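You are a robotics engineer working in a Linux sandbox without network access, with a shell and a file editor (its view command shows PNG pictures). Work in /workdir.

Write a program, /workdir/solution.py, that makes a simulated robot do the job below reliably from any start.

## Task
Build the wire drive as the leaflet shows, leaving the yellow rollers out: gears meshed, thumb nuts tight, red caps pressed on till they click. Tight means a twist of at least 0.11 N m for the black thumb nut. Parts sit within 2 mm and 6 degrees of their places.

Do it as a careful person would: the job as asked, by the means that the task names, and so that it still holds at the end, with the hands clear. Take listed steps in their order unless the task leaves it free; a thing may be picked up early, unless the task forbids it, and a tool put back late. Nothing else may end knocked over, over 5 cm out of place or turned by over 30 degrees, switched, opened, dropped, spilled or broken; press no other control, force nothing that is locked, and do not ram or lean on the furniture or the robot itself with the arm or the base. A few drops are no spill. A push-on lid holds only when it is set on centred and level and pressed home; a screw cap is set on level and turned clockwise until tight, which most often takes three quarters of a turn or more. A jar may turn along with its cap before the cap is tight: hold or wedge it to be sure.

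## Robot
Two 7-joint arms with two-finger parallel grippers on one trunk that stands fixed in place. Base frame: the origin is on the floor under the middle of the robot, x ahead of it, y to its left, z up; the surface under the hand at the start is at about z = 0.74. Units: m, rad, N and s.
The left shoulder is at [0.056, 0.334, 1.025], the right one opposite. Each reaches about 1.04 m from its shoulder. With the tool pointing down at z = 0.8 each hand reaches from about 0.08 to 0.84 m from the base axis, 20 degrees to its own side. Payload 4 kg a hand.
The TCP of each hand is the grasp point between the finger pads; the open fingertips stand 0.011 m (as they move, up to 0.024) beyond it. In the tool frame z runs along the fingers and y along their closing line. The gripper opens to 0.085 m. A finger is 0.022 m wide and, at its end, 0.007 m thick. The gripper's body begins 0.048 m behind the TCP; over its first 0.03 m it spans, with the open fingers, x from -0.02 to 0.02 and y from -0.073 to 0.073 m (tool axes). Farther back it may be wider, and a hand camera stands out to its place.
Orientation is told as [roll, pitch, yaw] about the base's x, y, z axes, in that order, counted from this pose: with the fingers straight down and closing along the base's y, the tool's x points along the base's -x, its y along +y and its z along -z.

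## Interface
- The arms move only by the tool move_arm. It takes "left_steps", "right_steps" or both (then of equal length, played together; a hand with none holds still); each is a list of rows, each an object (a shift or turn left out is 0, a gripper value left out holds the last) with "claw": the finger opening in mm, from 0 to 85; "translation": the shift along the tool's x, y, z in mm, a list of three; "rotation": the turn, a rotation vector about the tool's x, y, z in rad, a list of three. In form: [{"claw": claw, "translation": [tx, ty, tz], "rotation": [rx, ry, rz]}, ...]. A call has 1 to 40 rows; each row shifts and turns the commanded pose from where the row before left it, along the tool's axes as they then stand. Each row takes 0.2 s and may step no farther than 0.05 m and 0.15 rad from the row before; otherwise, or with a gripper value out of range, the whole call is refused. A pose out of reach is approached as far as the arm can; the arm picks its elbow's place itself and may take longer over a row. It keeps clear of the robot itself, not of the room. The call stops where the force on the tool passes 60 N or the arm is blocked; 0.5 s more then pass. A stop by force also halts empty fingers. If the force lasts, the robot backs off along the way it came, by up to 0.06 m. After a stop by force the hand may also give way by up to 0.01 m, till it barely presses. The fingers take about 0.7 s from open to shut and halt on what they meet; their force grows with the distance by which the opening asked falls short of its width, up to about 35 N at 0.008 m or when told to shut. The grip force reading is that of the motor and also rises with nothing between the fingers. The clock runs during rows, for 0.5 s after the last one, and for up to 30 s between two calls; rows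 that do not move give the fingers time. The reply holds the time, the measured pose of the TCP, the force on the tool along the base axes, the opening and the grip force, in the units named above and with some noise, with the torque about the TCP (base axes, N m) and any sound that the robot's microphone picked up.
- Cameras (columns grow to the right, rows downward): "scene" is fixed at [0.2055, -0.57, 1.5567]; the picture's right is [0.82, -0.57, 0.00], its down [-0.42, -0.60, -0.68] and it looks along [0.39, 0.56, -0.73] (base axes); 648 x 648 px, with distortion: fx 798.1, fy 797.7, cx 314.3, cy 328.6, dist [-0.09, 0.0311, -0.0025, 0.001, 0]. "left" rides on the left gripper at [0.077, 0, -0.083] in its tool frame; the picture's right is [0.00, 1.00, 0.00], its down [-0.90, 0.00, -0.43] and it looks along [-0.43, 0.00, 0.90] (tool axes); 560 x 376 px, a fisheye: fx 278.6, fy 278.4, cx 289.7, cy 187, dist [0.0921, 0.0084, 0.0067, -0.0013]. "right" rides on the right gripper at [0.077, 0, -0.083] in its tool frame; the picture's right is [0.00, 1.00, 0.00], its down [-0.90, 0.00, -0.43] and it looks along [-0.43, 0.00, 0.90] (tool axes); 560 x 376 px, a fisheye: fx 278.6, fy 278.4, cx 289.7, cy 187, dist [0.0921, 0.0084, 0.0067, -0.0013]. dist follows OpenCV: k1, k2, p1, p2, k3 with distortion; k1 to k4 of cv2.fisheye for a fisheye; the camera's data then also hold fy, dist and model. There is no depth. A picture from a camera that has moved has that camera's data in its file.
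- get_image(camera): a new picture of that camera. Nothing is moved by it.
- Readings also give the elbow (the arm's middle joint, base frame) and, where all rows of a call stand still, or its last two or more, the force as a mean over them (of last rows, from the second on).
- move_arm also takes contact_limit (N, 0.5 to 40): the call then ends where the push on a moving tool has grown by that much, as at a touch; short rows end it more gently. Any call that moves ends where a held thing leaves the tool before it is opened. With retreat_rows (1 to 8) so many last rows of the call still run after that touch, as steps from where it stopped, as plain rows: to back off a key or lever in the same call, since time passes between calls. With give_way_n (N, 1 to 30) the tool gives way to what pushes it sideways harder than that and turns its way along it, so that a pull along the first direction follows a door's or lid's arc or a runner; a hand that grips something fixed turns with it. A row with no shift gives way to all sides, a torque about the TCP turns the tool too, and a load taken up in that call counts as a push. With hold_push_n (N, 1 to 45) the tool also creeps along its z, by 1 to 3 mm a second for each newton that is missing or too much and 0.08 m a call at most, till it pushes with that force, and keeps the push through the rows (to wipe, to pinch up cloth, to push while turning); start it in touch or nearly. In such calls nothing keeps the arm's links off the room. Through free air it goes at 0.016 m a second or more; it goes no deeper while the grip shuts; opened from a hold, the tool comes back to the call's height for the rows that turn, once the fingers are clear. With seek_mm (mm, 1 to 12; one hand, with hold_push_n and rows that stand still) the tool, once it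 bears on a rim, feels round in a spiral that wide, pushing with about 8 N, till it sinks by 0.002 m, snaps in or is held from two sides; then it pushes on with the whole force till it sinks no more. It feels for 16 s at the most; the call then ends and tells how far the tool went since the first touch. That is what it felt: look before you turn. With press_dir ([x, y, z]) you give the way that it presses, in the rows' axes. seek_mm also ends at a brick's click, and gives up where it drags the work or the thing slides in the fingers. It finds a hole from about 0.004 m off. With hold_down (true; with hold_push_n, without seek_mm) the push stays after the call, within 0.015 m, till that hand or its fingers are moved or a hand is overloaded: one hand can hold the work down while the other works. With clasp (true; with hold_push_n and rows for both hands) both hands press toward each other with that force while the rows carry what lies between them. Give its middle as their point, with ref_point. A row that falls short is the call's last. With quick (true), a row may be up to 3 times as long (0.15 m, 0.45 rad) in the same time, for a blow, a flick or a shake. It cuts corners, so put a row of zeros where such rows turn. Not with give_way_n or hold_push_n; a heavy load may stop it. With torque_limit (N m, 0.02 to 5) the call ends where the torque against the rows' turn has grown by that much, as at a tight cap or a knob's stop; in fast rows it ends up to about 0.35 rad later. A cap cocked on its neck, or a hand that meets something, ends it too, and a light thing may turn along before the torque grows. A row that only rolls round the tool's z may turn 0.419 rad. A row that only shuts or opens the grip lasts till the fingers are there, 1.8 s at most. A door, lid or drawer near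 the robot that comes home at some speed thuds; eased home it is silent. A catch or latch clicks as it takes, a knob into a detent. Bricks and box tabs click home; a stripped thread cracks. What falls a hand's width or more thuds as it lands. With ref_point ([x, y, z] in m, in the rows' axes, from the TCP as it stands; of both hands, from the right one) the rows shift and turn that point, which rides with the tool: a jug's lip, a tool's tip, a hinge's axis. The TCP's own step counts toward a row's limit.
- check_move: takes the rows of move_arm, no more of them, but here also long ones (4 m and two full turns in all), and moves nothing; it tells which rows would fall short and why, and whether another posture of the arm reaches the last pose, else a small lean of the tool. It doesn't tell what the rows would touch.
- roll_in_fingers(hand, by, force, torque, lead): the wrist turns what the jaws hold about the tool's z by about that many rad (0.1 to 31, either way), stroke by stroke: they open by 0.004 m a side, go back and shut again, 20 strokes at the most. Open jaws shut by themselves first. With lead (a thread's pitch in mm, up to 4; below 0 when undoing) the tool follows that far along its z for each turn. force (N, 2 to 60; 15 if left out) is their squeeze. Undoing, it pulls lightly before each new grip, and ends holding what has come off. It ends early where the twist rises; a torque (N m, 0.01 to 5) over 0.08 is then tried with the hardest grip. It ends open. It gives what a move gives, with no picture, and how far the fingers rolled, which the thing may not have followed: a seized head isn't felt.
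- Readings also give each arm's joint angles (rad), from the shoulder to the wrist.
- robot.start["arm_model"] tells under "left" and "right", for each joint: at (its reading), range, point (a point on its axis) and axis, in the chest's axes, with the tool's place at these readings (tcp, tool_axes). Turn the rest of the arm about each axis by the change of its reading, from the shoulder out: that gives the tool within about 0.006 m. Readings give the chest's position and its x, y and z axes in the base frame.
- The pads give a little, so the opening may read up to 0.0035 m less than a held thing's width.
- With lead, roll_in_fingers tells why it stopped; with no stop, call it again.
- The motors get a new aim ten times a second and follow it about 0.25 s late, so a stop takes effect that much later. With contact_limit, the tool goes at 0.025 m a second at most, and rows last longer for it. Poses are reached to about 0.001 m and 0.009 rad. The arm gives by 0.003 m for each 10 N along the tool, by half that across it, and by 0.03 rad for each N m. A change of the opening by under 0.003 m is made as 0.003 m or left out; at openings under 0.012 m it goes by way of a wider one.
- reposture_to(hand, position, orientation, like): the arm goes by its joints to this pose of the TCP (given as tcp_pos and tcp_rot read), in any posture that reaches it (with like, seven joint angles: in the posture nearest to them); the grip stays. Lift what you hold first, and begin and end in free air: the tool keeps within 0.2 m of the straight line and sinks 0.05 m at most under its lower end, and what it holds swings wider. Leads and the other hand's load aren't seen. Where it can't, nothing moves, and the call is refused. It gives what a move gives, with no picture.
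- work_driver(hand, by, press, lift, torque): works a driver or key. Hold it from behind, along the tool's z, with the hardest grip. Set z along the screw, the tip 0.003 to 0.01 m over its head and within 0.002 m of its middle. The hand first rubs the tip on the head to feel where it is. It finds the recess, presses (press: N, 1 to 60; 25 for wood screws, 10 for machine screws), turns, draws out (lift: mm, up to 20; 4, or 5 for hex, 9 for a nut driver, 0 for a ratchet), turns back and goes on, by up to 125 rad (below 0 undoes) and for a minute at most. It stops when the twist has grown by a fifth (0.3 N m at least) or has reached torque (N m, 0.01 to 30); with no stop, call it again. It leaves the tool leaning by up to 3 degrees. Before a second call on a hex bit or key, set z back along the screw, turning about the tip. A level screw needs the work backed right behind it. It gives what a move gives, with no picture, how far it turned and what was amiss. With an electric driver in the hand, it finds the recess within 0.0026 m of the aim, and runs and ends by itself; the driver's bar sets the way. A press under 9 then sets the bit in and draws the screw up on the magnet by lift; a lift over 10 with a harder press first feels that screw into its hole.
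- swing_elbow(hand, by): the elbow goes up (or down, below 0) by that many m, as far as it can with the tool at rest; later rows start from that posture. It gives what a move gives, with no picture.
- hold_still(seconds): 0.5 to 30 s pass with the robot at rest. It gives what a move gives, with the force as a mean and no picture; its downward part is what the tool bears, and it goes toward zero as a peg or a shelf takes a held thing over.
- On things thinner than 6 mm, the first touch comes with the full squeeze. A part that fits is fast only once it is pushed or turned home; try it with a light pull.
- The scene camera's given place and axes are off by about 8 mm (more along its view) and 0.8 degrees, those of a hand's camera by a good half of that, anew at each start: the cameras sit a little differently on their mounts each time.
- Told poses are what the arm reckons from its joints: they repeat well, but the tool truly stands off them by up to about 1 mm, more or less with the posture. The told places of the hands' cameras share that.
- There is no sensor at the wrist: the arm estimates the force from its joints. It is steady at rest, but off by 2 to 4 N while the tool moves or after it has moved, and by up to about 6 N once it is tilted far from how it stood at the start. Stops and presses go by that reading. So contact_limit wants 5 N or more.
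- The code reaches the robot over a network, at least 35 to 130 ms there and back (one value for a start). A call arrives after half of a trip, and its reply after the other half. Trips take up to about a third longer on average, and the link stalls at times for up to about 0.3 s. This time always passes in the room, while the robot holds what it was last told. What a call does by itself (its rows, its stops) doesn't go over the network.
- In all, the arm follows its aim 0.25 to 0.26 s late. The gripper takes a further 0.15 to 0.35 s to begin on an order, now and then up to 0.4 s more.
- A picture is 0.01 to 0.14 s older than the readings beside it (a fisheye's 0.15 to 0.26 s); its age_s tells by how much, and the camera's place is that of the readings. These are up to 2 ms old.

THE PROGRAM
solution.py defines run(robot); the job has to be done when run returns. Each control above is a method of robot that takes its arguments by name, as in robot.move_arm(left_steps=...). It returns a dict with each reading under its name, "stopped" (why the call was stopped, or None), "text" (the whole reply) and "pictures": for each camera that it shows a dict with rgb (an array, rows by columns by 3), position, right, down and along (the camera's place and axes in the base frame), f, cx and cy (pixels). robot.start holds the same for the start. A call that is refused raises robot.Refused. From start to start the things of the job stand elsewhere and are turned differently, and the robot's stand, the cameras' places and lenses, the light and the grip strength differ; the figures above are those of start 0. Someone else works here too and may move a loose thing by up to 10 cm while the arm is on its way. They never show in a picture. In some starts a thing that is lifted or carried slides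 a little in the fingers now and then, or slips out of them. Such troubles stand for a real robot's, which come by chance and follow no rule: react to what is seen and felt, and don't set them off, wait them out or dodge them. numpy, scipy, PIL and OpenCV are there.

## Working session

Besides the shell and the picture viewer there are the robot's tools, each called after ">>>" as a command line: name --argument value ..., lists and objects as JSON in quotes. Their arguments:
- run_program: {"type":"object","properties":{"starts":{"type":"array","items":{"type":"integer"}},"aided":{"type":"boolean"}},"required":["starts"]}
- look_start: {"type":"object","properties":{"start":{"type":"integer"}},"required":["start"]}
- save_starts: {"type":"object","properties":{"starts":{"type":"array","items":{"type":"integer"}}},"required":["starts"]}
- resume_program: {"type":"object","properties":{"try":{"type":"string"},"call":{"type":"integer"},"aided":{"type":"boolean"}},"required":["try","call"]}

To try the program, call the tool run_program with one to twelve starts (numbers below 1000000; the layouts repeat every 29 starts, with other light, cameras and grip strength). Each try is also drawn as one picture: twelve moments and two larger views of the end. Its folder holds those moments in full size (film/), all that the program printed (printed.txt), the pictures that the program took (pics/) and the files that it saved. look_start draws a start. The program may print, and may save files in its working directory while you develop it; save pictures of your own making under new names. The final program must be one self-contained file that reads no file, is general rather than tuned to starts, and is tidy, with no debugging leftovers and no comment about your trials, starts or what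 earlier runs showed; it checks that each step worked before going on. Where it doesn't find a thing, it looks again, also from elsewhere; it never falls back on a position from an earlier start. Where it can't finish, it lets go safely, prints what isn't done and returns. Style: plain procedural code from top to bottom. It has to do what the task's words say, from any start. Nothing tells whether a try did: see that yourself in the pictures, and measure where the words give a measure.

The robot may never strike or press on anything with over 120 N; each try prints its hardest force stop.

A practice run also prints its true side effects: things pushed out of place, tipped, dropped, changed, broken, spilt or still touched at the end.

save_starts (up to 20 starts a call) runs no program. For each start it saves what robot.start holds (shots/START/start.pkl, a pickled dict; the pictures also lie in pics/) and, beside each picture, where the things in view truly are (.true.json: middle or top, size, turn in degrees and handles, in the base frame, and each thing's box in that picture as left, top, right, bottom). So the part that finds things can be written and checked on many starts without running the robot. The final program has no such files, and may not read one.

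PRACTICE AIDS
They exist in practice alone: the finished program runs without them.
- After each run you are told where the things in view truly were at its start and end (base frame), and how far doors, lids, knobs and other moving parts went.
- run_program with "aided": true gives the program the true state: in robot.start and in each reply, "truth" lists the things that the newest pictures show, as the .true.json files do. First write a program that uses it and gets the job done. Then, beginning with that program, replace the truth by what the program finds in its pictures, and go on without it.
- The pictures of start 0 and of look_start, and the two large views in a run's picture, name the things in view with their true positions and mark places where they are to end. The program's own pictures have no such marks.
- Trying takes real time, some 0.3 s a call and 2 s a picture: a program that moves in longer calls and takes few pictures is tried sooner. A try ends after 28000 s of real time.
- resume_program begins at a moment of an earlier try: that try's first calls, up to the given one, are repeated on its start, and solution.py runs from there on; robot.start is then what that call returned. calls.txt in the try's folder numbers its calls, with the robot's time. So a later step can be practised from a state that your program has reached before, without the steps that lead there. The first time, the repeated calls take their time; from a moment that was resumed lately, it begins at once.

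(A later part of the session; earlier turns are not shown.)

View /workdir/v/leaf.png

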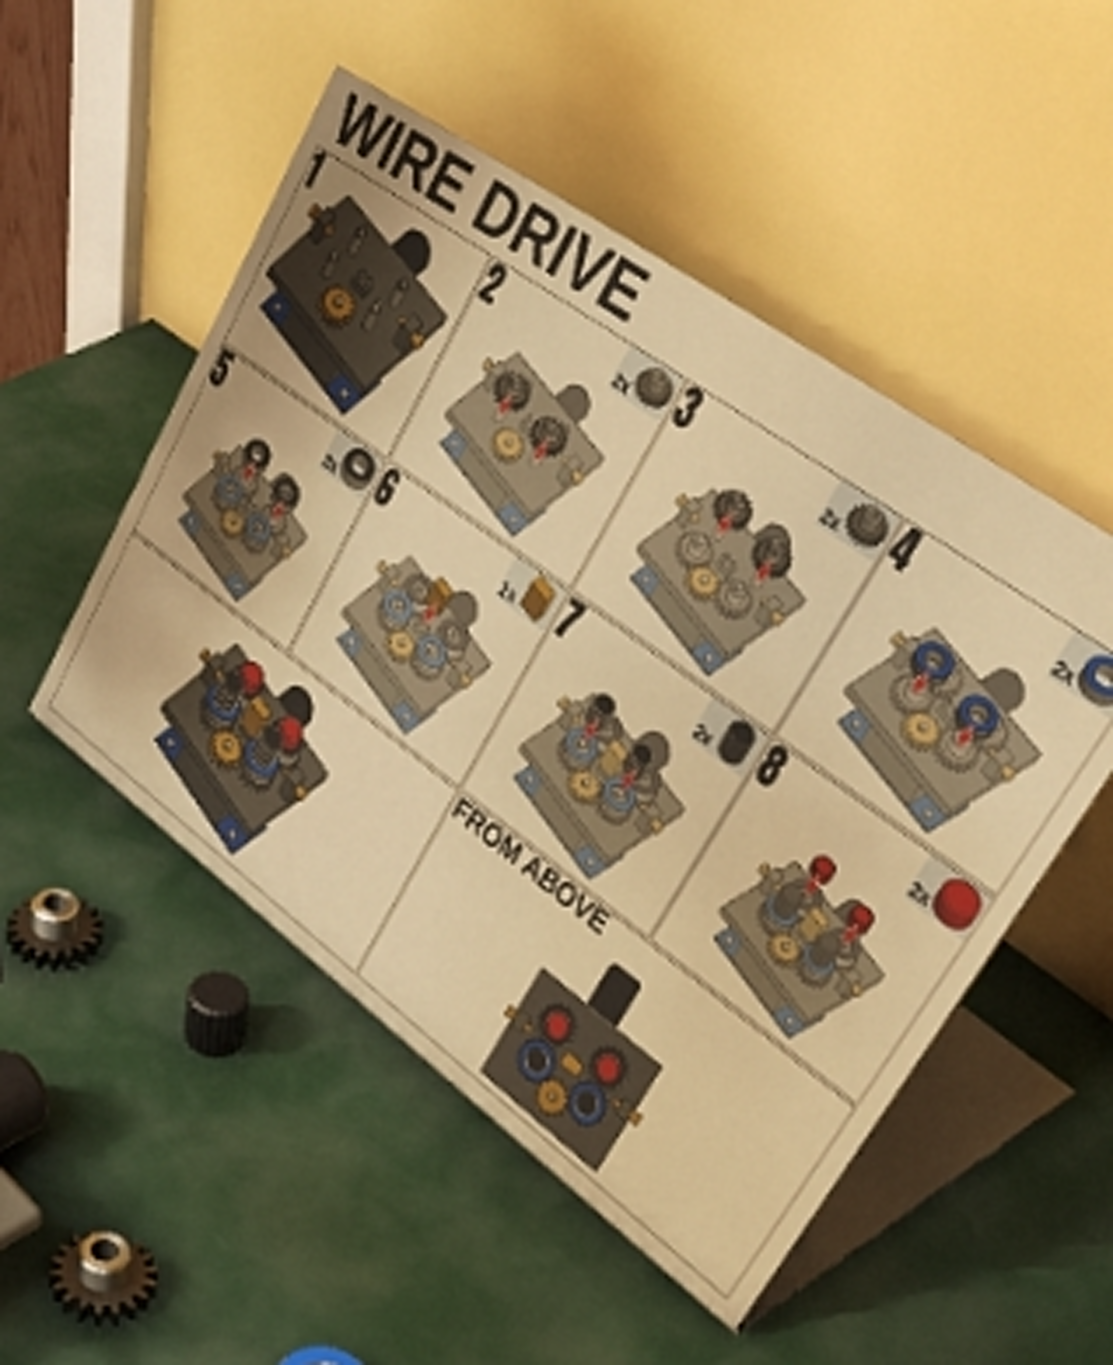

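View /workdir/v/sc0.png

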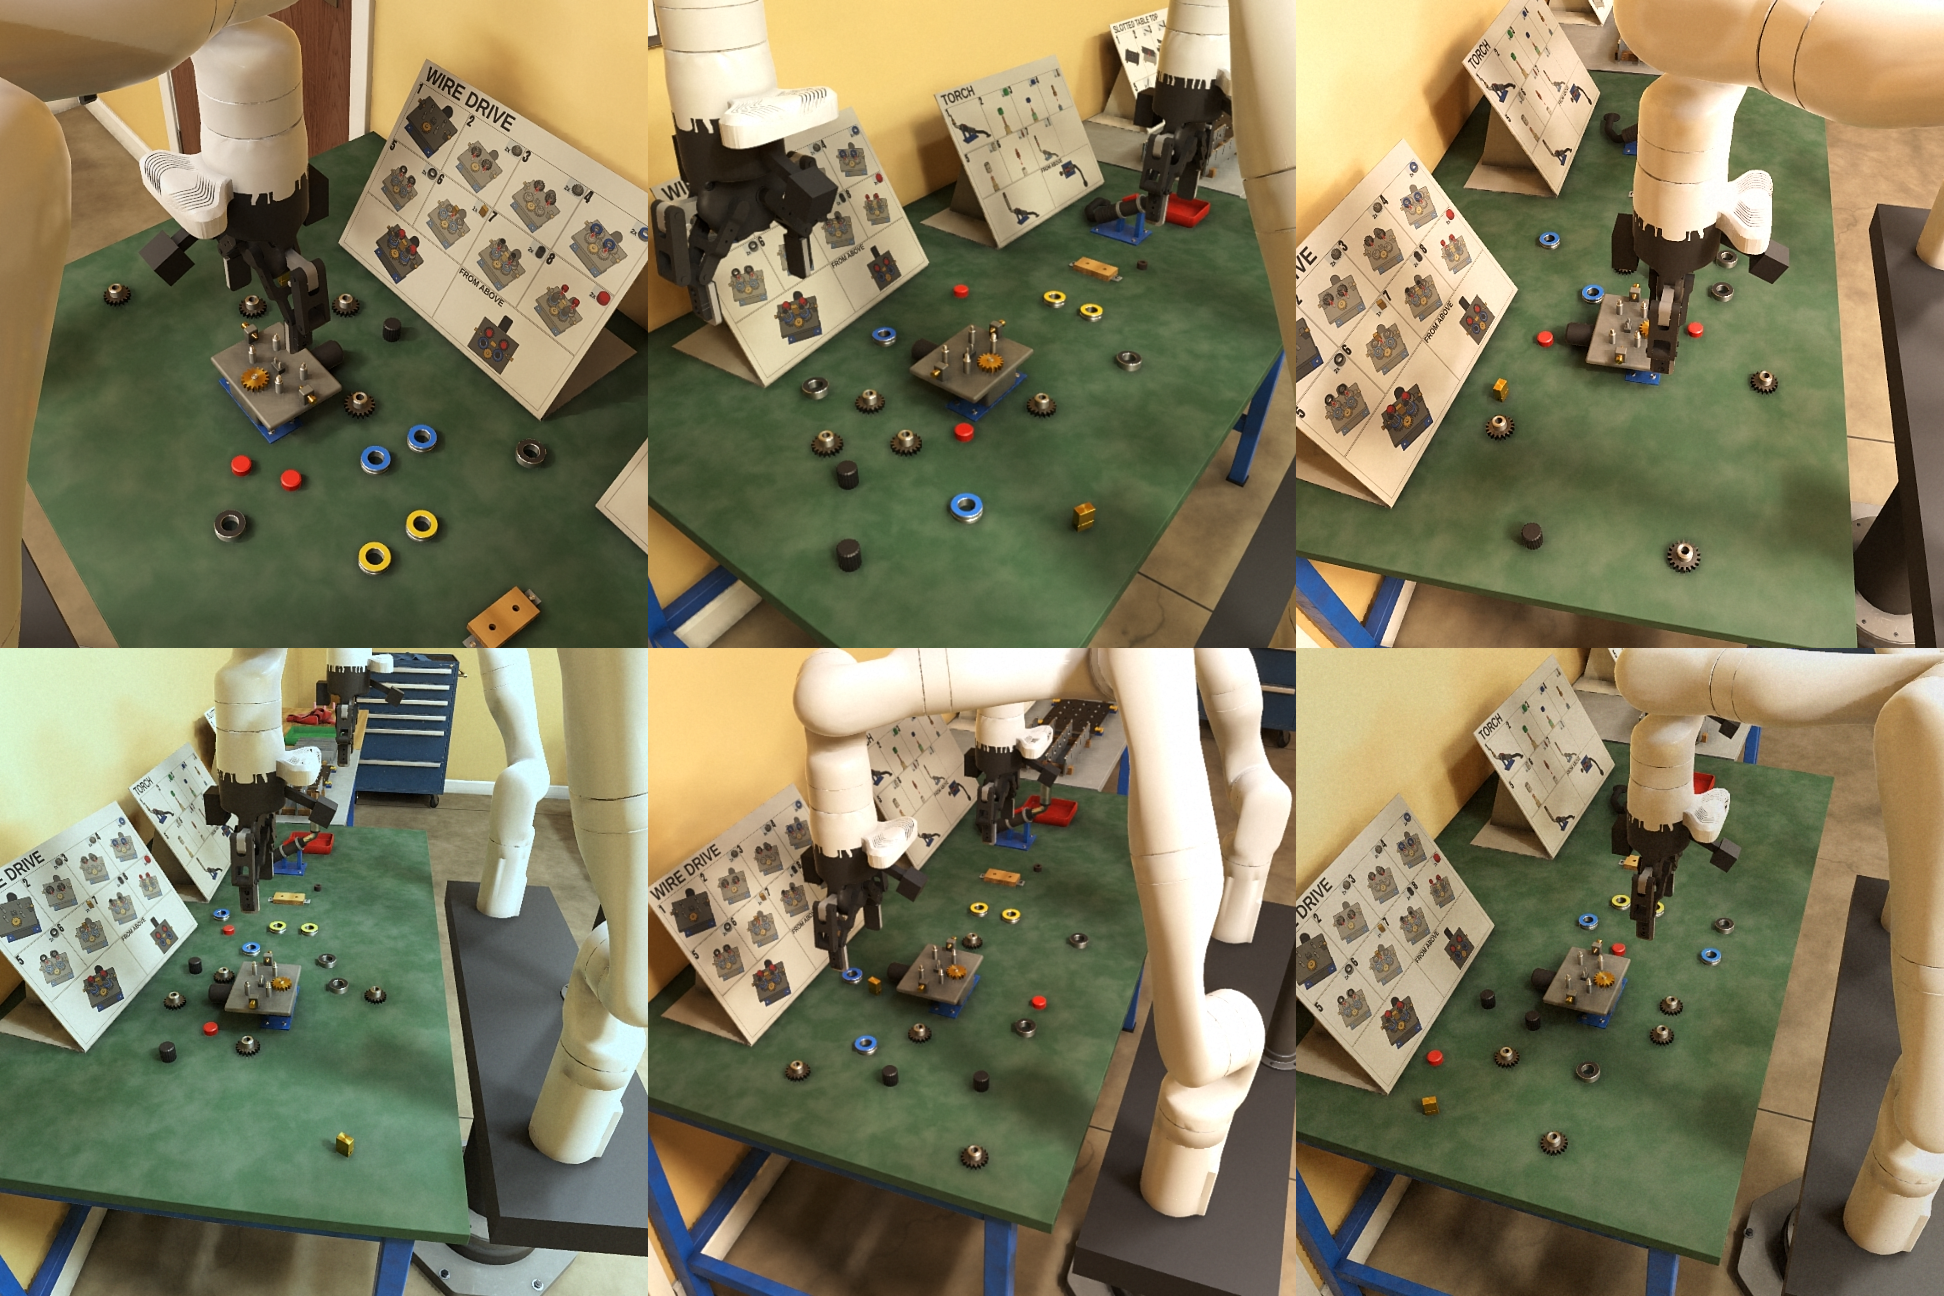

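View /workdir/v/sc6.png

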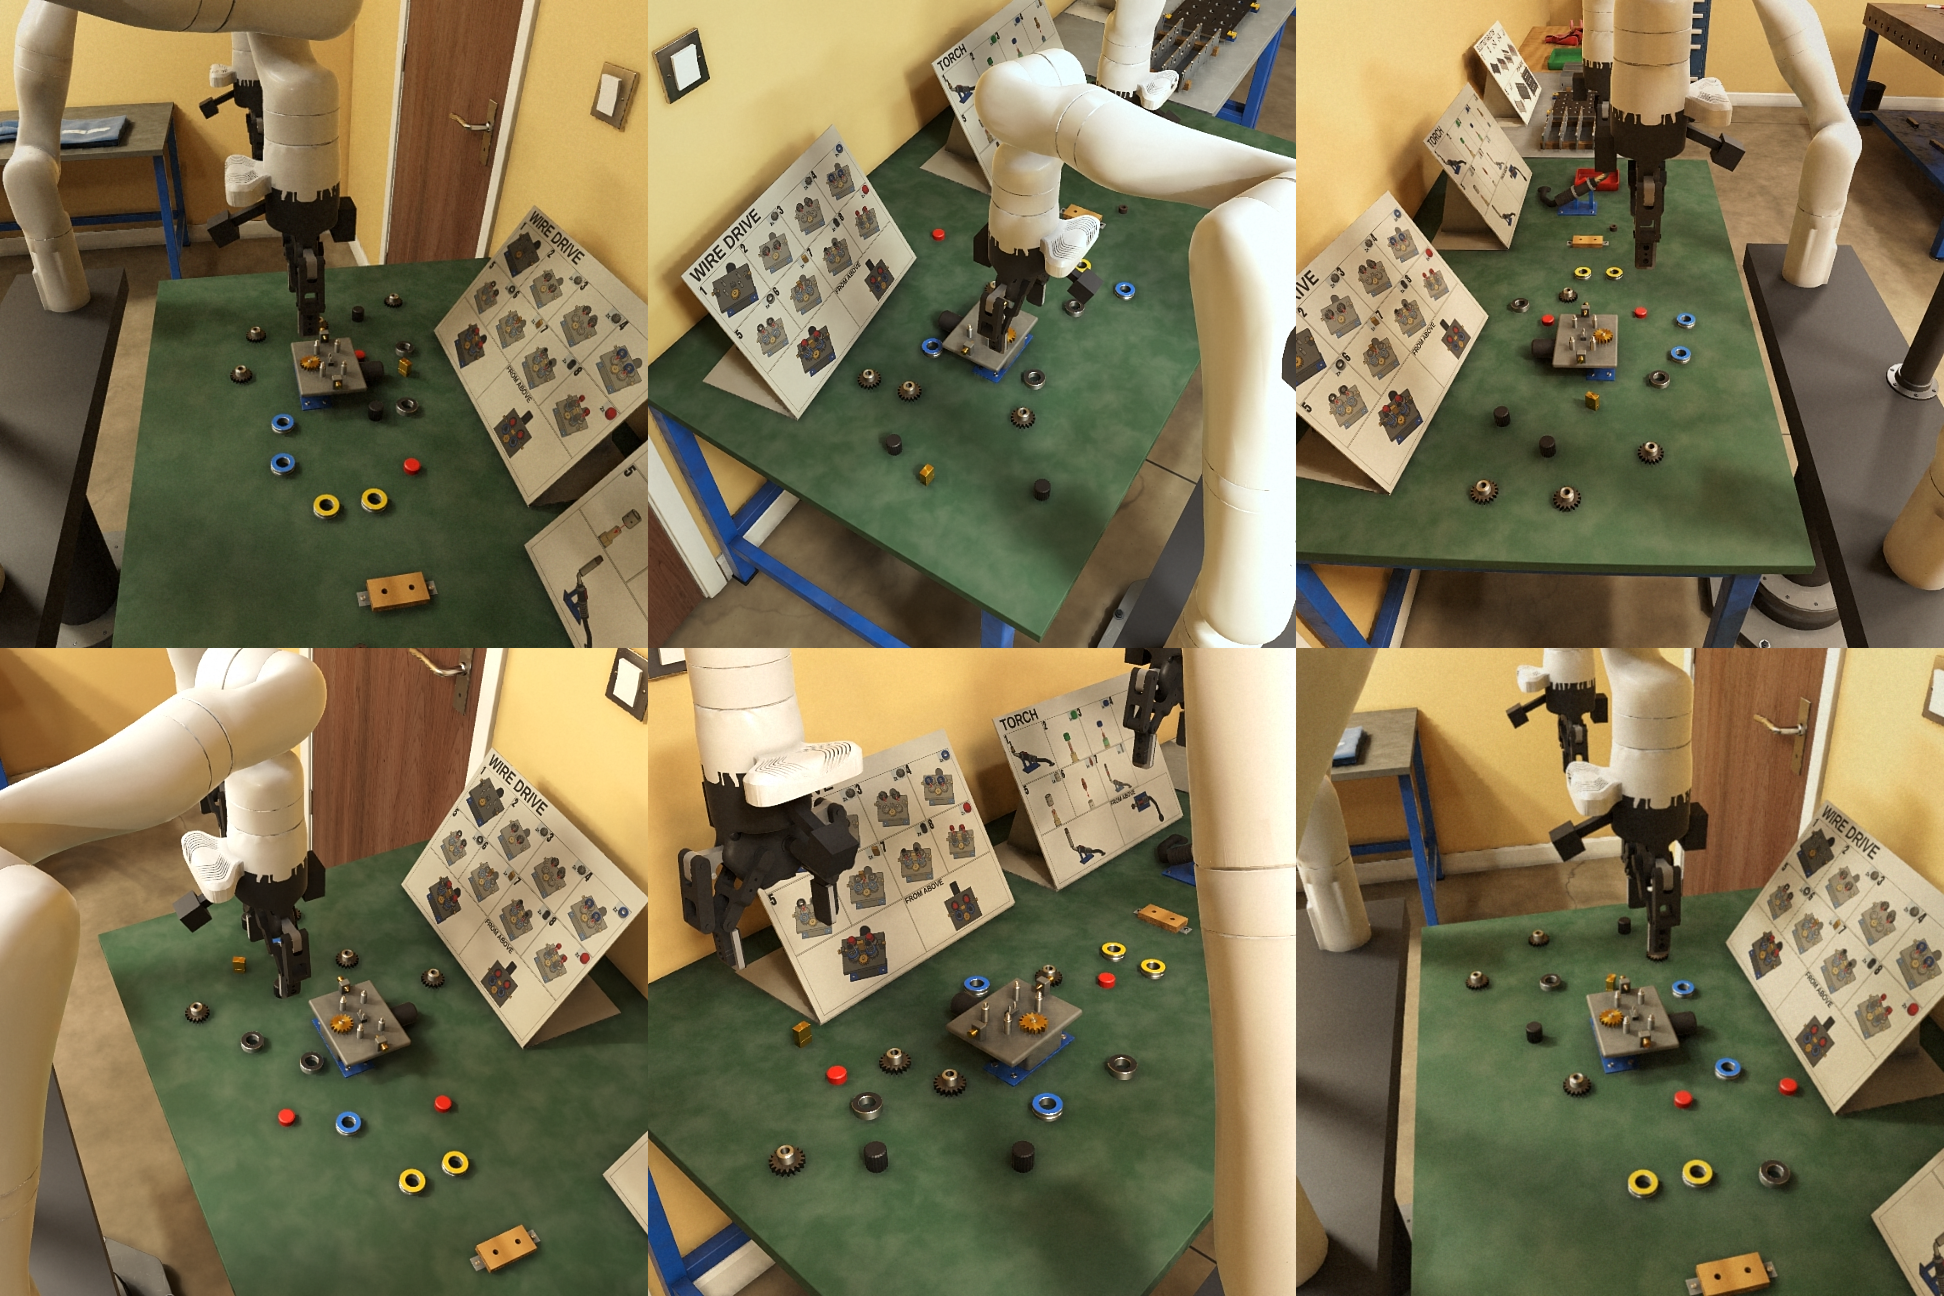

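```bash
cd /workdir; cat > stats.py <<'E'
import json,pickle,numpy as np
for s in range(29):
    T={}
    for c in ['scene','left','right']:
        for t in json.load(open(f'shots/{s}/pics/000_{c}.true.json'))['things']:
            T[(t['name'],tuple(t['centre']))]=t
    d=pickle.load(open(f'shots/{s}/start.pkl','rb'))
    P=np.array([t['centre'] for t in T.values()])
    D=np.linalg.norm(P[:,None,:2]-P[None,:,:2],axis=2)+np.eye(len(P))
    print(s,len(T),'x',P[:,0].min(),P[:,0].max(),'y',P[:,1].min(),P[:,1].max(),'mind %.3f'%D.min(),'z',set(t['foot_top_z'][0] for t in T.values()),'tilt',set(t['tilt'] for t in T.values()),'yel',[t['centre'][:2] for t in T.values() if 'yellow' in t['name']],[t['yaw'] for t in T.values() if 'yellow' in t['name']][0],'L',d['left_tcp_pos'],'R',d['right_tcp_pos'], d['chest position'][2], [t['yaw'] for t in T.values() if 'brass' in t['name']])
E
python3 stats.py; python3 -c "
import pickle
for s in range(0,29,2):
    d=pickle.load(open(f'shots/{s}/start.pkl','rb'))
    for c in ['left','right']:
        p=d['pictures'][c]; print(s,c,p['f'],p['fy'],p['cx'],p['cy'],p['dist'],p['rgb'].shape,p['position']-d[c+'_tcp_pos'],p['along'],d[c+'_tcp_rot'])
"
```

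```text
0 15 x 0.368 0.714 y -0.274 0.276 mind 0.062 z {0.74} tilt {0} yel [[0.475, -0.27], [0.543, -0.27]] -90.0 L [0.4514, 0.3026, 1.0772] R [0.4329, -0.1531, 1.0727] 1.0247 [-2.0]
1 15 x 0.322 0.741 y -0.17 0.413 mind 0.068 z {0.74} tilt {0} yel [[0.525, -0.17], [0.593, -0.17]] -90.0 L [0.5446, 0.4281, 1.0606] R [0.3754, -0.028, 1.0243] 1.0249 [-117.0]
2 16 x 0.367 0.754 y -0.47 0.32 mind 0.056 z {0.74} tilt {0} yel [[0.525, -0.27], [0.593, -0.27]] -90.0 L [0.5004, 0.2117, 1.0337] R [0.4995, -0.2136, 1.0108] 1.0248 [79.0]
3 16 x 0.328 0.682 y -0.48 0.387 mind 0.062 z {0.74, 0.85} tilt {0} yel [[0.475, -0.17], [0.543, -0.17]] -90.0 L [0.4885, 0.2385, 1.0479] R [0.4132, -0.2021, 1.1042] 1.0248 [151.0]
4 15 x 0.327 0.684 y -0.22 0.374 mind 0.059 z {0.74} tilt {0} yel [[0.475, -0.22], [0.543, -0.22]] -90.0 L [0.4971, 0.3532, 1.0655] R [0.4543, -0.0671, 1.0275] 1.0248 [-17.0]
5 16 x 0.387 0.755 y -0.53 0.343 mind 0.068 z {0.74, 0.912} tilt {0} yel [[0.525, -0.22], [0.593, -0.22]] -90.0 L [0.4236, 0.1778, 1.0719] R [0.4976, -0.2198, 1.0387] 1.0247 [-149.0]
6 16 x 0.422 0.754 y -0.58 0.222 mind 0.057 z {0.74, 0.912} tilt {0} yel [[0.525, -0.27], [0.593, -0.27]] -90.0 L [0.4854, 0.244, 1.0525] R [0.5021, -0.2084, 1.0462] 1.0249 [-60.0]
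7 16 x 0.355 0.806 y -0.58 0.268 mind 0.065 z {0.74, 0.912} tilt {0} yel [[0.525, -0.27], [0.593, -0.27]] -90.0 L [0.4201, 0.1865, 1.0765] R [0.4895, -0.2372, 1.0237] 1.0247 [-93.0]
8 16 x 0.332 0.664 y -0.63 0.244 mind 0.068 z {0.74, 0.912} tilt {0} yel [[0.475, -0.32], [0.543, -0.32]] -90.0 L [0.4345, 0.1492, 1.1153] R [0.4879, -0.2396, 1.0635] 1.0248 [151.0]
9 15 x 0.405 0.79 y -0.27 0.299 mind 0.068 z {0.74} tilt {0} yel [[0.575, -0.27], [0.643, -0.27]] -90.0 L [0.4954, 0.2233, 1.036] R [0.4406, -0.1313, 1.1124] 1.0246 [149.0]
10 15 x 0.384 0.723 y -0.22 0.361 mind 0.068 z {0.74} tilt {0} yel [[0.475, -0.22], [0.543, -0.22]] -90.0 L [0.5149, 0.3577, 1.0585] R [0.4459, -0.1145, 1.1085] 1.0249 [-86.0]
11 16 x 0.299 0.845 y -0.341 0.238 mind 0.068 z {0.74} tilt {0} yel [[0.475, -0.32], [0.543, -0.32]] -90.0 L [0.4935, 0.2276, 1.0507] R [0.5018, -0.2089, 1.0487] 1.025 [-116.0]
12 16 x 0.42 0.798 y -0.58 0.317 mind 0.067 z {0.74, 0.85} tilt {0} yel [[0.525, -0.27], [0.593, -0.27]] -90.0 L [0.5212, 0.1545, 1.0273] R [0.4711, -0.2699, 1.0473] 1.0247 [-157.0]
13 16 x 0.334 0.682 y -0.32 0.406 mind 0.056 z {0.74} tilt {0} yel [[0.475, -0.12], [0.543, -0.12]] -90.0 L [0.5117, 0.4513, 1.0516] R [0.3763, -0.0124, 1.0164] 1.025 [86.0]
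14 15 x 0.4 0.68 y -0.27 0.319 mind 0.052 z {0.74} tilt {0} yel [[0.475, -0.27], [0.543, -0.27]] -90.0 L [0.4007, 0.2253, 1.1012] R [0.4422, -0.1258, 1.0735] 1.0248 [124.0]
15 16 x 0.359 0.781 y -0.58 0.263 mind 0.041 z {0.74, 0.912} tilt {0} yel [[0.525, -0.27], [0.593, -0.27]] -90.0 L [0.4988, 0.216, 1.0233] R [0.4733, -0.2671, 1.0291] 1.025 [-92.0]
16 16 x 0.354 0.672 y -0.53 0.329 mind 0.063 z {0.74, 0.912} tilt {0} yel [[0.475, -0.22], [0.543, -0.22]] -90.0 L [0.4091, 0.2101, 1.1161] R [0.4988, -0.2153, 1.047] 1.0249 [-106.0]
17 15 x 0.428 0.751 y -0.27 0.263 mind 0.060 z {0.74} tilt {0} yel [[0.525, -0.27], [0.593, -0.27]] -90.0 L [0.4726, 0.2682, 1.0843] R [0.4338, -0.1529, 1.104] 1.0249 [-132.0]
18 15 x 0.334 0.65 y -0.32 0.265 mind 0.062 z {0.74} tilt {0} yel [[0.475, -0.32], [0.543, -0.32]] -90.0 L [0.4907, 0.2335, 1.0235] R [0.4315, -0.1592, 1.0974] 1.0248 [-25.0]
19 16 x 0.381 0.686 y -0.63 0.263 mind 0.058 z {0.74, 0.912} tilt {0} yel [[0.475, -0.32], [0.543, -0.32]] -90.0 L [0.4479, 0.1032, 1.0606] R [0.453, -0.3004, 1.0332] 1.0247 [73.0]
20 15 x 0.301 0.646 y -0.32 0.22 mind 0.064 z {0.74} tilt {0} yel [[0.475, -0.32], [0.543, -0.32]] -90.0 L [0.4435, 0.1195, 1.1069] R [0.4204, -0.185, 1.1103] 1.0248 [-102.0]
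21 16 x 0.409 0.881 y -0.27 0.292 mind 0.058 z {0.74} tilt {0} yel [[0.525, -0.27], [0.593, -0.27]] -90.0 L [0.414, 0.2005, 1.0791] R [0.5282, -0.1268, 1.0145] 1.0247 [-71.0]
22 15 x 0.395 0.768 y -0.12 0.424 mind 0.067 z {0.74} tilt {0} yel [[0.575, -0.12], [0.643, -0.12]] -90.0 L [0.4642, 0.4217, 1.1071] R [0.3758, -0.0173, 1.051] 1.0248 [113.0]
23 15 x 0.322 0.669 y -0.27 0.308 mind 0.068 z {0.74} tilt {0} yel [[0.475, -0.27], [0.543, -0.27]] -90.0 L [0.4285, 0.1663, 1.1022] R [0.433, -0.1545, 1.0879] 1.0248 [-70.0]
24 16 x 0.36 0.674 y -0.53 0.365 mind 0.052 z {0.74, 0.912} tilt {0} yel [[0.475, -0.22], [0.543, -0.22]] -90.0 L [0.5334, 0.3369, 1.0205] R [0.4327, -0.1551, 1.074] 1.0246 [-156.0]
25 16 x 0.426 0.845 y -0.32 0.278 mind 0.063 z {0.74} tilt {0} yel [[0.543, -0.32], [0.475, -0.32]] -90.0 L [0.4773, 0.2601, 1.0592] R [0.5248, -0.1405, 1.0249] 1.0247 [-67.0]
26 16 x 0.447 0.716 y -0.37 0.264 mind 0.056 z {0.74} tilt {0} yel [[0.525, -0.17], [0.593, -0.17]] -90.0 L [0.4585, 0.2925, 1.087] R [0.4449, -0.1166, 1.039] 1.0247 [128.0]
27 16 x 0.354 0.681 y -0.53 0.302 mind 0.068 z {0.74, 0.85} tilt {0} yel [[0.475, -0.22], [0.543, -0.22]] -90.0 L [0.4219, 0.1834, 1.1111] R [0.418, -0.1933, 1.1082] 1.0247 [-170.0]
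28 16 x 0.513 0.777 y -0.42 0.377 mind 0.067 z {0.74} tilt {0} yel [[0.575, -0.22], [0.643, -0.22]] -90.0 L [0.4782, 0.2582, 1.0891] R [0.5317, -0.113, 1.0179] 1.0247 [-150.0]
0 left 278.6 278.4 289.7 187.0 [ 0.0921  0.0084  0.0067 -0.0013] (376, 560, 3) [-7.60e-02 -1.00e-04  8.26e-02] [ 4.296e-01 -1.000e-04 -9.030e-01] [-0.001, 0.0, 0.0]
0 right 278.6 278.4 289.7 187.0 [ 0.0921  0.0084  0.0067 -0.0013] (376, 560, 3) [-0.0775  0.0011  0.0832] [ 0.4293  0.0013 -0.9032] [0.002, 0.0, 0.0]
2 left 278.6 278.4 289.7 187.0 [ 0.0921  0.0084  0.0067 -0.0013] (376, 560, 3) [-0.0773 -0.0006  0.0825] [ 4.337e-01  7.000e-04 -9.010e-01] [0.0, 0.0, 0.0]
2 right 278.6 278.4 289.7 187.0 [ 0.0921  0.0084  0.0067 -0.0013] (376, 560, 3) [-0.0755 -0.0002  0.0833] [ 4.324e-01  7.000e-04 -9.017e-01] [0.0, 0.0, 0.002]
4 left 278.6 278.4 289.7 187.0 [ 0.0921  0.0084  0.0067 -0.0013] (376, 560, 3) [-0.0772  0.0007  0.0826] [ 0.4314 -0.001  -0.9021] [-0.002, -0.002, 0.002]
4 right 278.6 278.4 289.7 187.0 [ 0.0921  0.0084  0.0067 -0.0013] (376, 560, 3) [-0.0772 -0.001   0.0832] [ 0.4284 -0.0011 -0.9035] [-0.002, 0.001, 0.002]
6 left 278.6 278.4 289.7 187.0 [ 0.0921  0.0084  0.0067 -0.0013] (376, 560, 3) [-0.0763 -0.0005  0.0826] [ 4.300e-01 -1.000e-04 -9.028e-01] [0.0, 0.0, 0.0]
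6 right 278.6 278.4 289.7 187.0 [ 0.0921  0.0084  0.0067 -0.0013] (376, 560, 3) [-0.0769  0.0011  0.0831] [ 4.319e-01  6.000e-04 -9.019e-01] [0.002, -0.002, 0.0]
8 left 278.6 278.4 289.7 187.0 [ 0.0921  0.0084  0.0067 -0.0013] (376, 560, 3) [-0.0767  0.0007  0.0829] [ 0.4294  0.0011 -0.9031] [0.0, 0.0, 0.002]
8 right 278.6 278.4 289.7 187.0 [ 0.0921  0.0084  0.0067 -0.0013] (376, 560, 3) [-0.0779 -0.001   0.0831] [ 0.4304  0.0011 -0.9026] [0.0, 0.0, 0.0]
10 left 278.6 278.4 289.7 187.0 [ 0.0921  0.0084  0.0067 -0.0013] (376, 560, 3) [-0.0774  0.0007  0.0827] [ 4.313e-01 -9.000e-04 -9.022e-01] [0.0, 0.0, 0.0]
10 right 278.6 278.4 289.7 187.0 [ 0.0921  0.0084  0.0067 -0.0013] (376, 560, 3) [-0.0771 -0.001   0.0831] [ 0.4316 -0.0021 -0.9021] [0.0, 0.0, -0.002]
12 left 278.6 278.4 289.7 187.0 [ 0.0921  0.0084  0.0067 -0.0013] (376, 560, 3) [-0.0766  0.0004  0.083 ] [ 0.4295  0.0021 -0.9031] [0.0, 0.0, 0.003]
12 right 278.6 278.4 289.7 187.0 [ 0.0921  0.0084  0.0067 -0.0013] (376, 560, 3) [-0.0775  0.      0.0832] [ 4.285e-01 -1.000e-04 -9.036e-01] [0.0, 0.0, -0.002]
14 left 278.6 278.4 289.7 187.0 [ 0.0921  0.0084  0.0067 -0.0013] (376, 560, 3) [-0.0768 -0.0009  0.0823] [ 0.4322  0.0012 -0.9019] [0.0, 0.0, 0.0]
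14 right 278.6 278.4 289.7 187.0 [ 0.0921  0.0084  0.0067 -0.0013] (376, 560, 3) [-0.0764  0.0008  0.0829] [ 0.4334  0.0024 -0.9012] [0.0, -0.002, 0.003]
16 left 278.6 278.4 289.7 187.0 [ 0.0921  0.0084  0.0067 -0.0013] (376, 560, 3) [-0.0761  0.0002  0.0827] [ 4.299e-01 -8.000e-04 -9.029e-01] [-0.002, 0.0, 0.001]
16 right 278.6 278.4 289.7 187.0 [ 0.0921  0.0084  0.0067 -0.0013] (376, 560, 3) [-0.0778  0.0005  0.083 ] [ 0.4321 -0.     -0.9018] [0.0, -0.002, 0.0]
18 left 278.6 278.4 289.7 187.0 [ 0.0921  0.0084  0.0067 -0.0013] (376, 560, 3) [-0.0778 -0.0002  0.0825] [ 0.4307 -0.0025 -0.9025] [-0.002, 0.0, 0.0]
18 right 278.6 278.4 289.7 187.0 [ 0.0921  0.0084  0.0067 -0.0013] (376, 560, 3) [-0.076  -0.0004  0.083 ] [ 4.305e-01  3.000e-04 -9.026e-01] [0.002, 0.0, 0.0]
20 left 278.6 278.4 289.7 187.0 [ 0.0921  0.0084  0.0067 -0.0013] (376, 560, 3) [-0.077  -0.0009  0.0826] [ 0.4306 -0.0014 -0.9025] [0.0, -0.002, 0.002]
20 right 278.6 278.4 289.7 187.0 [ 0.0921  0.0084  0.0067 -0.0013] (376, 560, 3) [-0.0761  0.0008  0.0832] [ 0.4297 -0.0016 -0.903 ] [0.0, 0.0, 0.002]
22 left 278.6 278.4 289.7 187.0 [ 0.0921  0.0084  0.0067 -0.0013] (376, 560, 3) [-0.0777  0.0002  0.0825] [ 0.4298  0.0011 -0.9029] [0.0, 0.002, 0.002]
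22 right 278.6 278.4 289.7 187.0 [ 0.0921  0.0084  0.0067 -0.0013] (376, 560, 3) [-0.0766 -0.0014  0.0829] [ 4.323e-01 -1.000e-04 -9.017e-01] [0.0, -0.002, 0.0]
24 left 278.6 278.4 289.7 187.0 [ 0.0921  0.0084  0.0067 -0.0013] (376, 560, 3) [-0.0778  0.0003  0.0826] [ 4.298e-01 -5.000e-04 -9.029e-01] [0.0, 0.0, 0.0]
24 right 278.6 278.4 289.7 187.0 [ 0.0921  0.0084  0.0067 -0.0013] (376, 560, 3) [-0.0765 -0.001   0.0827] [ 0.4312  0.0014 -0.9023] [0.0, -0.002, 0.003]
26 left 278.6 278.4 289.7 187.0 [ 0.0921  0.0084  0.0067 -0.0013] (376, 560, 3) [-0.0778  0.      0.0823] [ 0.4326 -0.     -0.9016] [0.0, -0.002, 0.002]
26 right 278.6 278.4 289.7 187.0 [ 0.0921  0.0084  0.0067 -0.0013] (376, 560, 3) [-0.0761 -0.0011  0.0833] [ 4.314e-01 -8.000e-04 -9.022e-01] [0.0, 0.0, 0.0]
28 left 278.6 278.4 289.7 187.0 [ 0.0921  0.0084  0.0067 -0.0013] (376, 560, 3) [-0.0768 -0.0009  0.0825] [ 0.4298  0.0011 -0.9029] [0.002, 0.0, 0.0]
28 right 278.6 278.4 289.7 187.0 [ 0.0921  0.0084  0.0067 -0.0013] (376, 560, 3) [-0.0759  0.001   0.0829] [ 4.306e-01 -2.000e-04 -9.026e-01] [0.0, 0.0, 0.0]
```

```bash
cd /workdir; python3 -c "import matplotlib; print(matplotlib.__version__)"; pip list 2>/dev/null | head -50; cat > stats.py <<'E'
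import json,pickle,numpy as np,cv2
im=np.full((1000,1300,3),255,np.uint8)
col={'drive gear':(100,100,100),'grooved blue roller':(255,0,0),'plain black roller':(0,0,0),'brass wire guide':(0,150,200),'black thumb nut':(200,0,200),'red axle cap':(0,0,255),'grooved yellow roller':(0,255,255)}
ex=set()
for s in range(29):
    T={}
    for c in ['scene','left','right']:
        for t in json.load(open(f'shots/{s}/pics/000_{c}.true.json'))['things']:
            T[(t['name'],tuple(t['centre']))]=t
    y0=np.array(min(t['centre'][:2] for t in T.values() if 'yellow' in t['name']))-[0.475,-0.27]
    for t in T.values():
        p=np.array(t['centre'][:2])-y0
        if t['name'] not in col: ex.add((t['name'],tuple(p.round(3)),tuple(t['size']),t['centre'][2]));continue
        cv2.circle(im,(int(650-p[1]*1500),int(1300-p[0]*1500)),int(t['size'][0]*750),col[t['name']],2)
for x in np.arange(0.3,0.9,0.1): cv2.putText(im,'%.1f'%x,(0,int(1300-x*1500)),0,0.6,(0,0,0)); cv2.line(im,(0,int(1300-x*1500)),(1300,int(1300-x*1500)),(200,200,200))
for y in np.arange(-0.4,0.41,0.1): cv2.putText(im,'%.1f'%y,(int(650-y*1500),990),0,0.6,(0,0,0)); cv2.line(im,(int(650-y*1500),0),(int(650-y*1500),1000),(200,200,200))
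cv2.imwrite('v/lay.png',im)
for e in sorted(ex): print(e)
E
python3 stats.py
```

```text
('burnt insulator', (np.float64(0.48), np.float64(-0.47)), (0.018, 0.017, 0.012), 0.746)
('copper contact tip', (np.float64(0.5), np.float64(-0.58)), (0.014, 0.012, 0.03), 0.927)
('silver nozzle', (np.float64(0.5), np.float64(-0.58)), (0.025, 0.025, 0.094), 0.897)
('wire drive leaflet', (np.float64(0.831), np.float64(0.02)), (0.42, 0.193, 0.265), 0.873)
('wire drive leaflet', (np.float64(0.845), np.float64(-0.063)), (0.42, 0.193, 0.265), 0.873)
('wire drive leaflet', (np.float64(0.845), np.float64(-0.006)), (0.42, 0.193, 0.265), 0.873)Traceback (most recent call last):
  File "<string>", line 1, in <module>
    import matplotlib; print(matplotlib.__version__)
    ^^^^^^^^^^^^^^^^^
ModuleNotFoundError: No module named 'matplotlib'
```

View /workdir/v/lay.png

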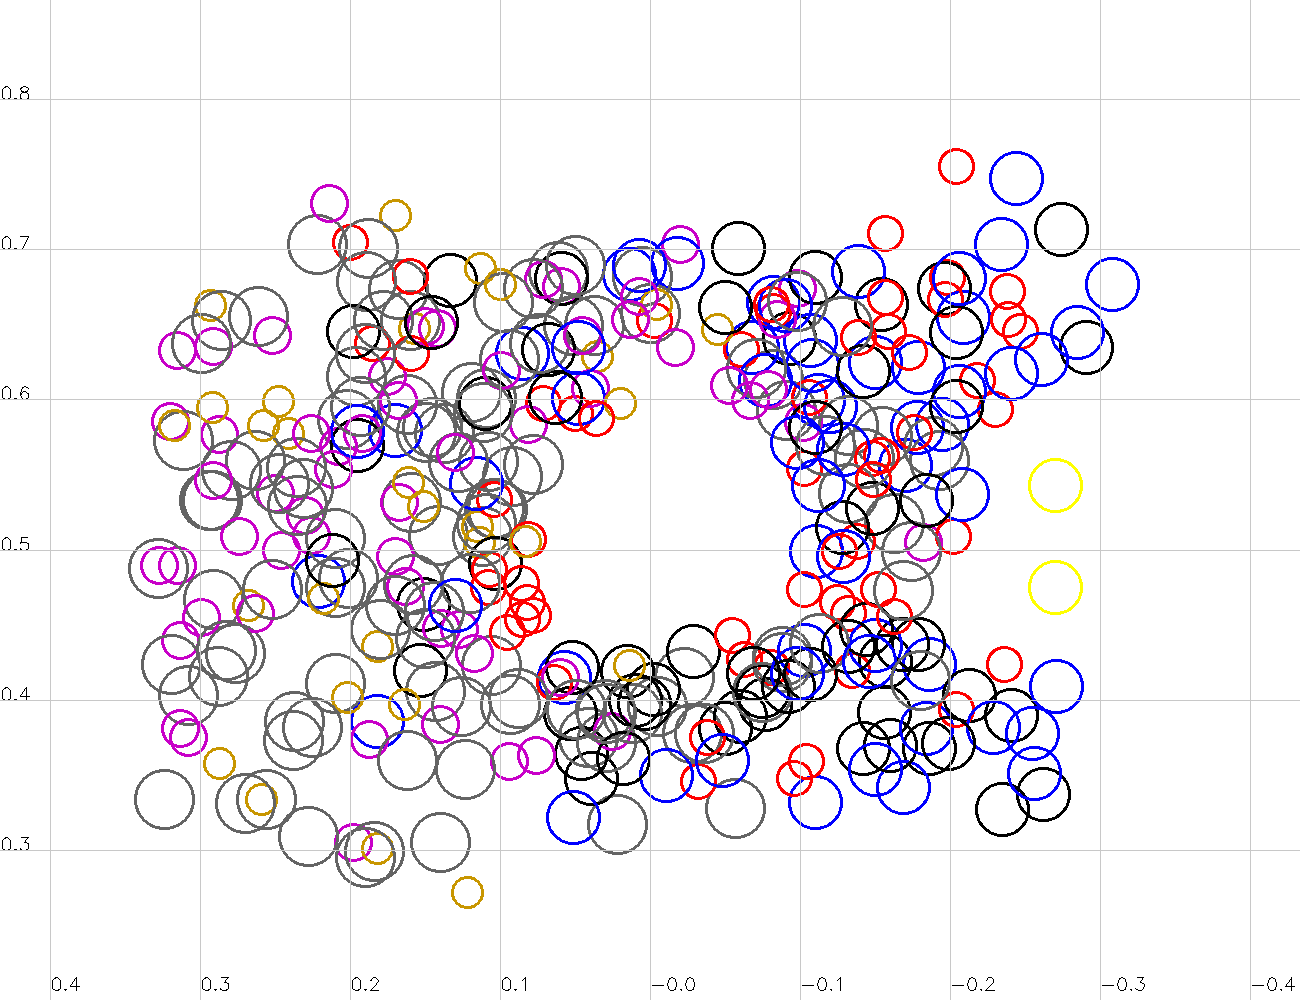

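```bash
cd /workdir; cat > solution.py <<'E'
import numpy as np, pickle, time
from scipy.spatial.transform import Rotation as Rot
R0=np.diag([-1.,1,-1])
def rot(rpy): return Rot.from_euler('xyz',rpy).as_matrix()@R0
S={}
LOG=[]
def note(r,show=True):
    S.update({k:v for k,v in r.items() if k!='pictures'})
    if show: print(r['text'], list(r.get('pictures',{})))
    return r
def go(robot,h,p,rpy,claw=None,**kw):
    p0=np.array(S[h+'_tcp_pos']);Ra=rot(S[h+'_tcp_rot']);Rb=rot(rpy)
    w=Rot.from_matrix(Ra.T@Rb).as_rotvec()
    n=int(max(1,np.ceil(np.linalg.norm(p-p0)/0.04),np.ceil(np.linalg.norm(w)/0.14)))
    rows=[];R=Ra
    for i in range(n):
        row={'translation':list(R.T@(np.array(p)-p0)/n*1000),'rotation':list(w/n)}
        if claw is not None: row['claw']=claw
        rows.append(row);R=R@Rot.from_rotvec(w/n).as_matrix()
    t=time.time()
    r=note(robot.move_arm(**{h+'_steps':rows},**kw))
    print('asked',p,rpy,'real',time.time()-t)
    return r
def pic(robot,h):
    r=robot.get_image(camera=h)
    print('PIC',r['text'][:300],r.keys())
    LOG.append(r)
def run(robot):
    note(robot.start,False)
    print(robot.start['truth'])
    print([m for m in dir(robot) if not m.startswith('_')])
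    go(robot,'left',np.array([0.45,0.40,1.08]),[0,0,0])
    for p,rpy in [([0.58,0,1.0],[0,0,0]),([0.56,0,0.90],[0,0,0]),([0.52,0,0.86],[0,0,0]),([0.55,0,0.9],[0,0.44,0]),([0.5,-0.05,0.87],[0,0,1.57]),([0.65,0.05,0.95],[0,-0.5,0]),([0.66,0.12,0.98],[0,-0.5,0]),([0.66,-0.1,0.98],[0,-0.5,0]),([0.66,0.0,0.92],[0,-0.5,0])]:
        go(robot,'right',np.array(p),rpy); pic(robot,'right')
    pickle.dump(LOG,open('log.pkl','wb'))
E
```

```text
(no output)
```

>>> run_program --starts '[0]' --aided true

```text
start 0: the program ran to its end; ended at 19 s after 19 calls; force stops 0; side effects: none; picture: runs/003_start0/film.png
truly, at the start (base frame, m): drive gear middle [0.686, 0.061, 0.75], turned -128.0 degrees; grooved blue roller middle [0.556, -0.17, 0.746], turned -15.0 degrees; drive gear middle [0.593, -0.091, 0.75], turned -74.0 degrees; grooved blue roller middle [0.622, -0.179, 0.746], turned 104.0 degrees; drive gear middle [0.578, 0.137, 0.75], turned 112.0 degrees; plain black roller middle [0.714, -0.274, 0.746], turned 148.0 degrees; drive gear middle [0.431, 0.276, 0.75], turned -129.0 degrees; plain black roller middle [0.368, -0.142, 0.746], turned 18.0 degrees; brass wire guide middle [0.648, 0.157, 0.754], turned -2.0 degrees; black thumb nut middle [0.643, 0.252, 0.753], turned 19.0 degrees; red axle cap middle [0.458, -0.132, 0.746], turned 65.0 degrees; black thumb nut middle [0.704, -0.02, 0.753], turned -7.0 degrees; red axle cap middle [0.422, -0.081, 0.746], turned -156.0 degrees; grooved yellow roller middle [0.475, -0.27, 0.746], turned -90.0 degrees; grooved yellow roller middle [0.543, -0.27, 0.746], turned -90.0 degrees
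truly, at the end (base frame, m): drive gear middle [0.686, 0.061, 0.75], turned -128.0 degrees; grooved blue roller middle [0.556, -0.17, 0.746], turned -15.0 degrees; drive gear middle [0.593, -0.091, 0.75], turned -74.0 degrees; grooved blue roller middle [0.622, -0.179, 0.746], turned 104.0 degrees; drive gear middle [0.578, 0.137, 0.75], turned 112.0 degrees; plain black roller middle [0.714, -0.274, 0.746], turned 148.0 degrees; drive gear middle [0.431, 0.276, 0.75], turned -129.0 degrees; plain black roller middle [0.368, -0.142, 0.746], turned 18.0 degrees; brass wire guide middle [0.648, 0.157, 0.754], turned -2.0 degrees; black thumb nut middle [0.643, 0.252, 0.753], turned 19.0 degrees; red axle cap middle [0.458, -0.132, 0.746], turned 65.0 degrees; black thumb nut middle [0.704, -0.02, 0.753], turned -7.0 degrees; red axle cap middle [0.422, -0.081, 0.746], turned -156.0 degrees; wire drive leaflet middle [0.856, -0.035, 0.873], turned -90.0 degrees; grooved yellow roller middle [0.543, -0.27, 0.746], turned -90.0 degrees; grooved yellow roller middle [0.475, -0.27, 0.746], turned -90.0 degrees
0.452, 1.52, 2.862]
left_elbow: [0.149, 0.4919, 1.4027]
right_tcp_pos: [0.6595, 0.1194, 0.9799]
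right_tcp_rot: [-0.007, -0.501, 0.004]
right_ft_force: [-0.1, -1.1, -2.7]
right_ft_torque: [0.15, -0.11, 0.0]
right_grip_width: 0.0852
right_grip_force: 0.0
right_joint angles: [0.449, 1.239, -1.597, 0.785, 1.829, 1.653, 1.958]
right_elbow: [0.4219, -0.1689, 1.168]
right joints allow a turn about the tool's z of: [5.061, -1.047]
chest position: [0.0001, -0.0001, 1.0247]
chest axes: [[1.0, -0.0001, -0.0001], [0.0001, 1.0, 0.0], [0.0001, 0.0, 1.0]] []
asked [0.66 0.12 0.98] [0, -0.5, 0] real 0.5230343341827393
PIC taken dict_keys(['stopped', 'text', 'taken', 'truth', 'pictures'])
clock: 16.8
left_tcp_pos: [0.4494, 0.4004, 1.08]
left_tcp_rot: [0.0, 0.0, 0.0]
left_ft_force: [0.6, -0.8, -0.3]
left_ft_torque: [0.02, -0.01, 0.03]
left_grip_width: 0.0852
left_grip_force: 0.1
left_joint angles: [-1.014, 0.469, -1.299, 1.492, 0.452, 1.52, 2.862]
left_elbow: [0.149, 0.4919, 1.4027]
right_tcp_pos: [0.6608, -0.0996, 0.979]
right_tcp_rot: [0.007, -0.503, 0.002]
right_ft_force: [0.6, -2.1, -0.8]
right_ft_torque: [0.1, 0.19, 0.15]
right_grip_width: 0.0852
right_grip_force: 0.0
right_joint angles: [-0.148, 1.216, -1.749, 1.426, 1.726, 1.648, 1.873]
right_elbow: [0.446, -0.4009, 1.1769]
right joints allow a turn about the tool's z of: [5.061, -1.047]
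chest position: [0.0, -0.0001, 1.0247]
chest axes: [[1.0, 0.0, 0.0], [0.0, 1.0, 0.0], [0.0, 0.0, 1.0]] []
asked [ 0.66 -0.1   0.98] [0, -0.5, 0] real 1.1445038318634033
PIC taken dict_keys(['stopped', 'text', 'taken', 'truth', 'pictures'])
clock: 19.1
left_tcp_pos: [0.4496, 0.4003, 1.0799]
left_tcp_rot: [-0.002, 0.0, 0.0]
left_ft_force: [0.6, -1.2, -0.6]
left_ft_torque: [0.06, 0.06, 0.05]
left_grip_width: 0.0852
left_grip_force: 0.2
left_joint angles: [-1.014, 0.471, -1.299, 1.492, 0.452, 1.52, 2.862]
left_elbow: [0.1491, 0.4931, 1.4028]
right_tcp_pos: [0.6603, -0.0012, 0.92]
right_tcp_rot: [-0.005, -0.497, 0.002]
right_ft_force: [1.6, 2.2, -2.7]
right_ft_torque: [-0.38, 0.06, -0.28]
right_grip_width: 0.0852
right_grip_force: 0.0
right_joint angles: [0.087, 1.299, -1.634, 1.293, 1.815, 1.613, 1.782]
right_elbow: [0.463, -0.3072, 1.1441]
right joints allow a turn about the tool's z of: [5.061, -1.222]
chest position: [0.0, -0.0001, 1.0247]
chest axes: [[1.0, 0.0, 0.0], [0.0, 1.0, 0.0], [0.0, 0.0, 1.0]] []
asked [0.66 0.   0.92] [0, -0.5, 0] real 0.9726338386535645
PIC taken dict_keys(['stopped', 'text', 'taken', 'truth', 'pictures'])
```

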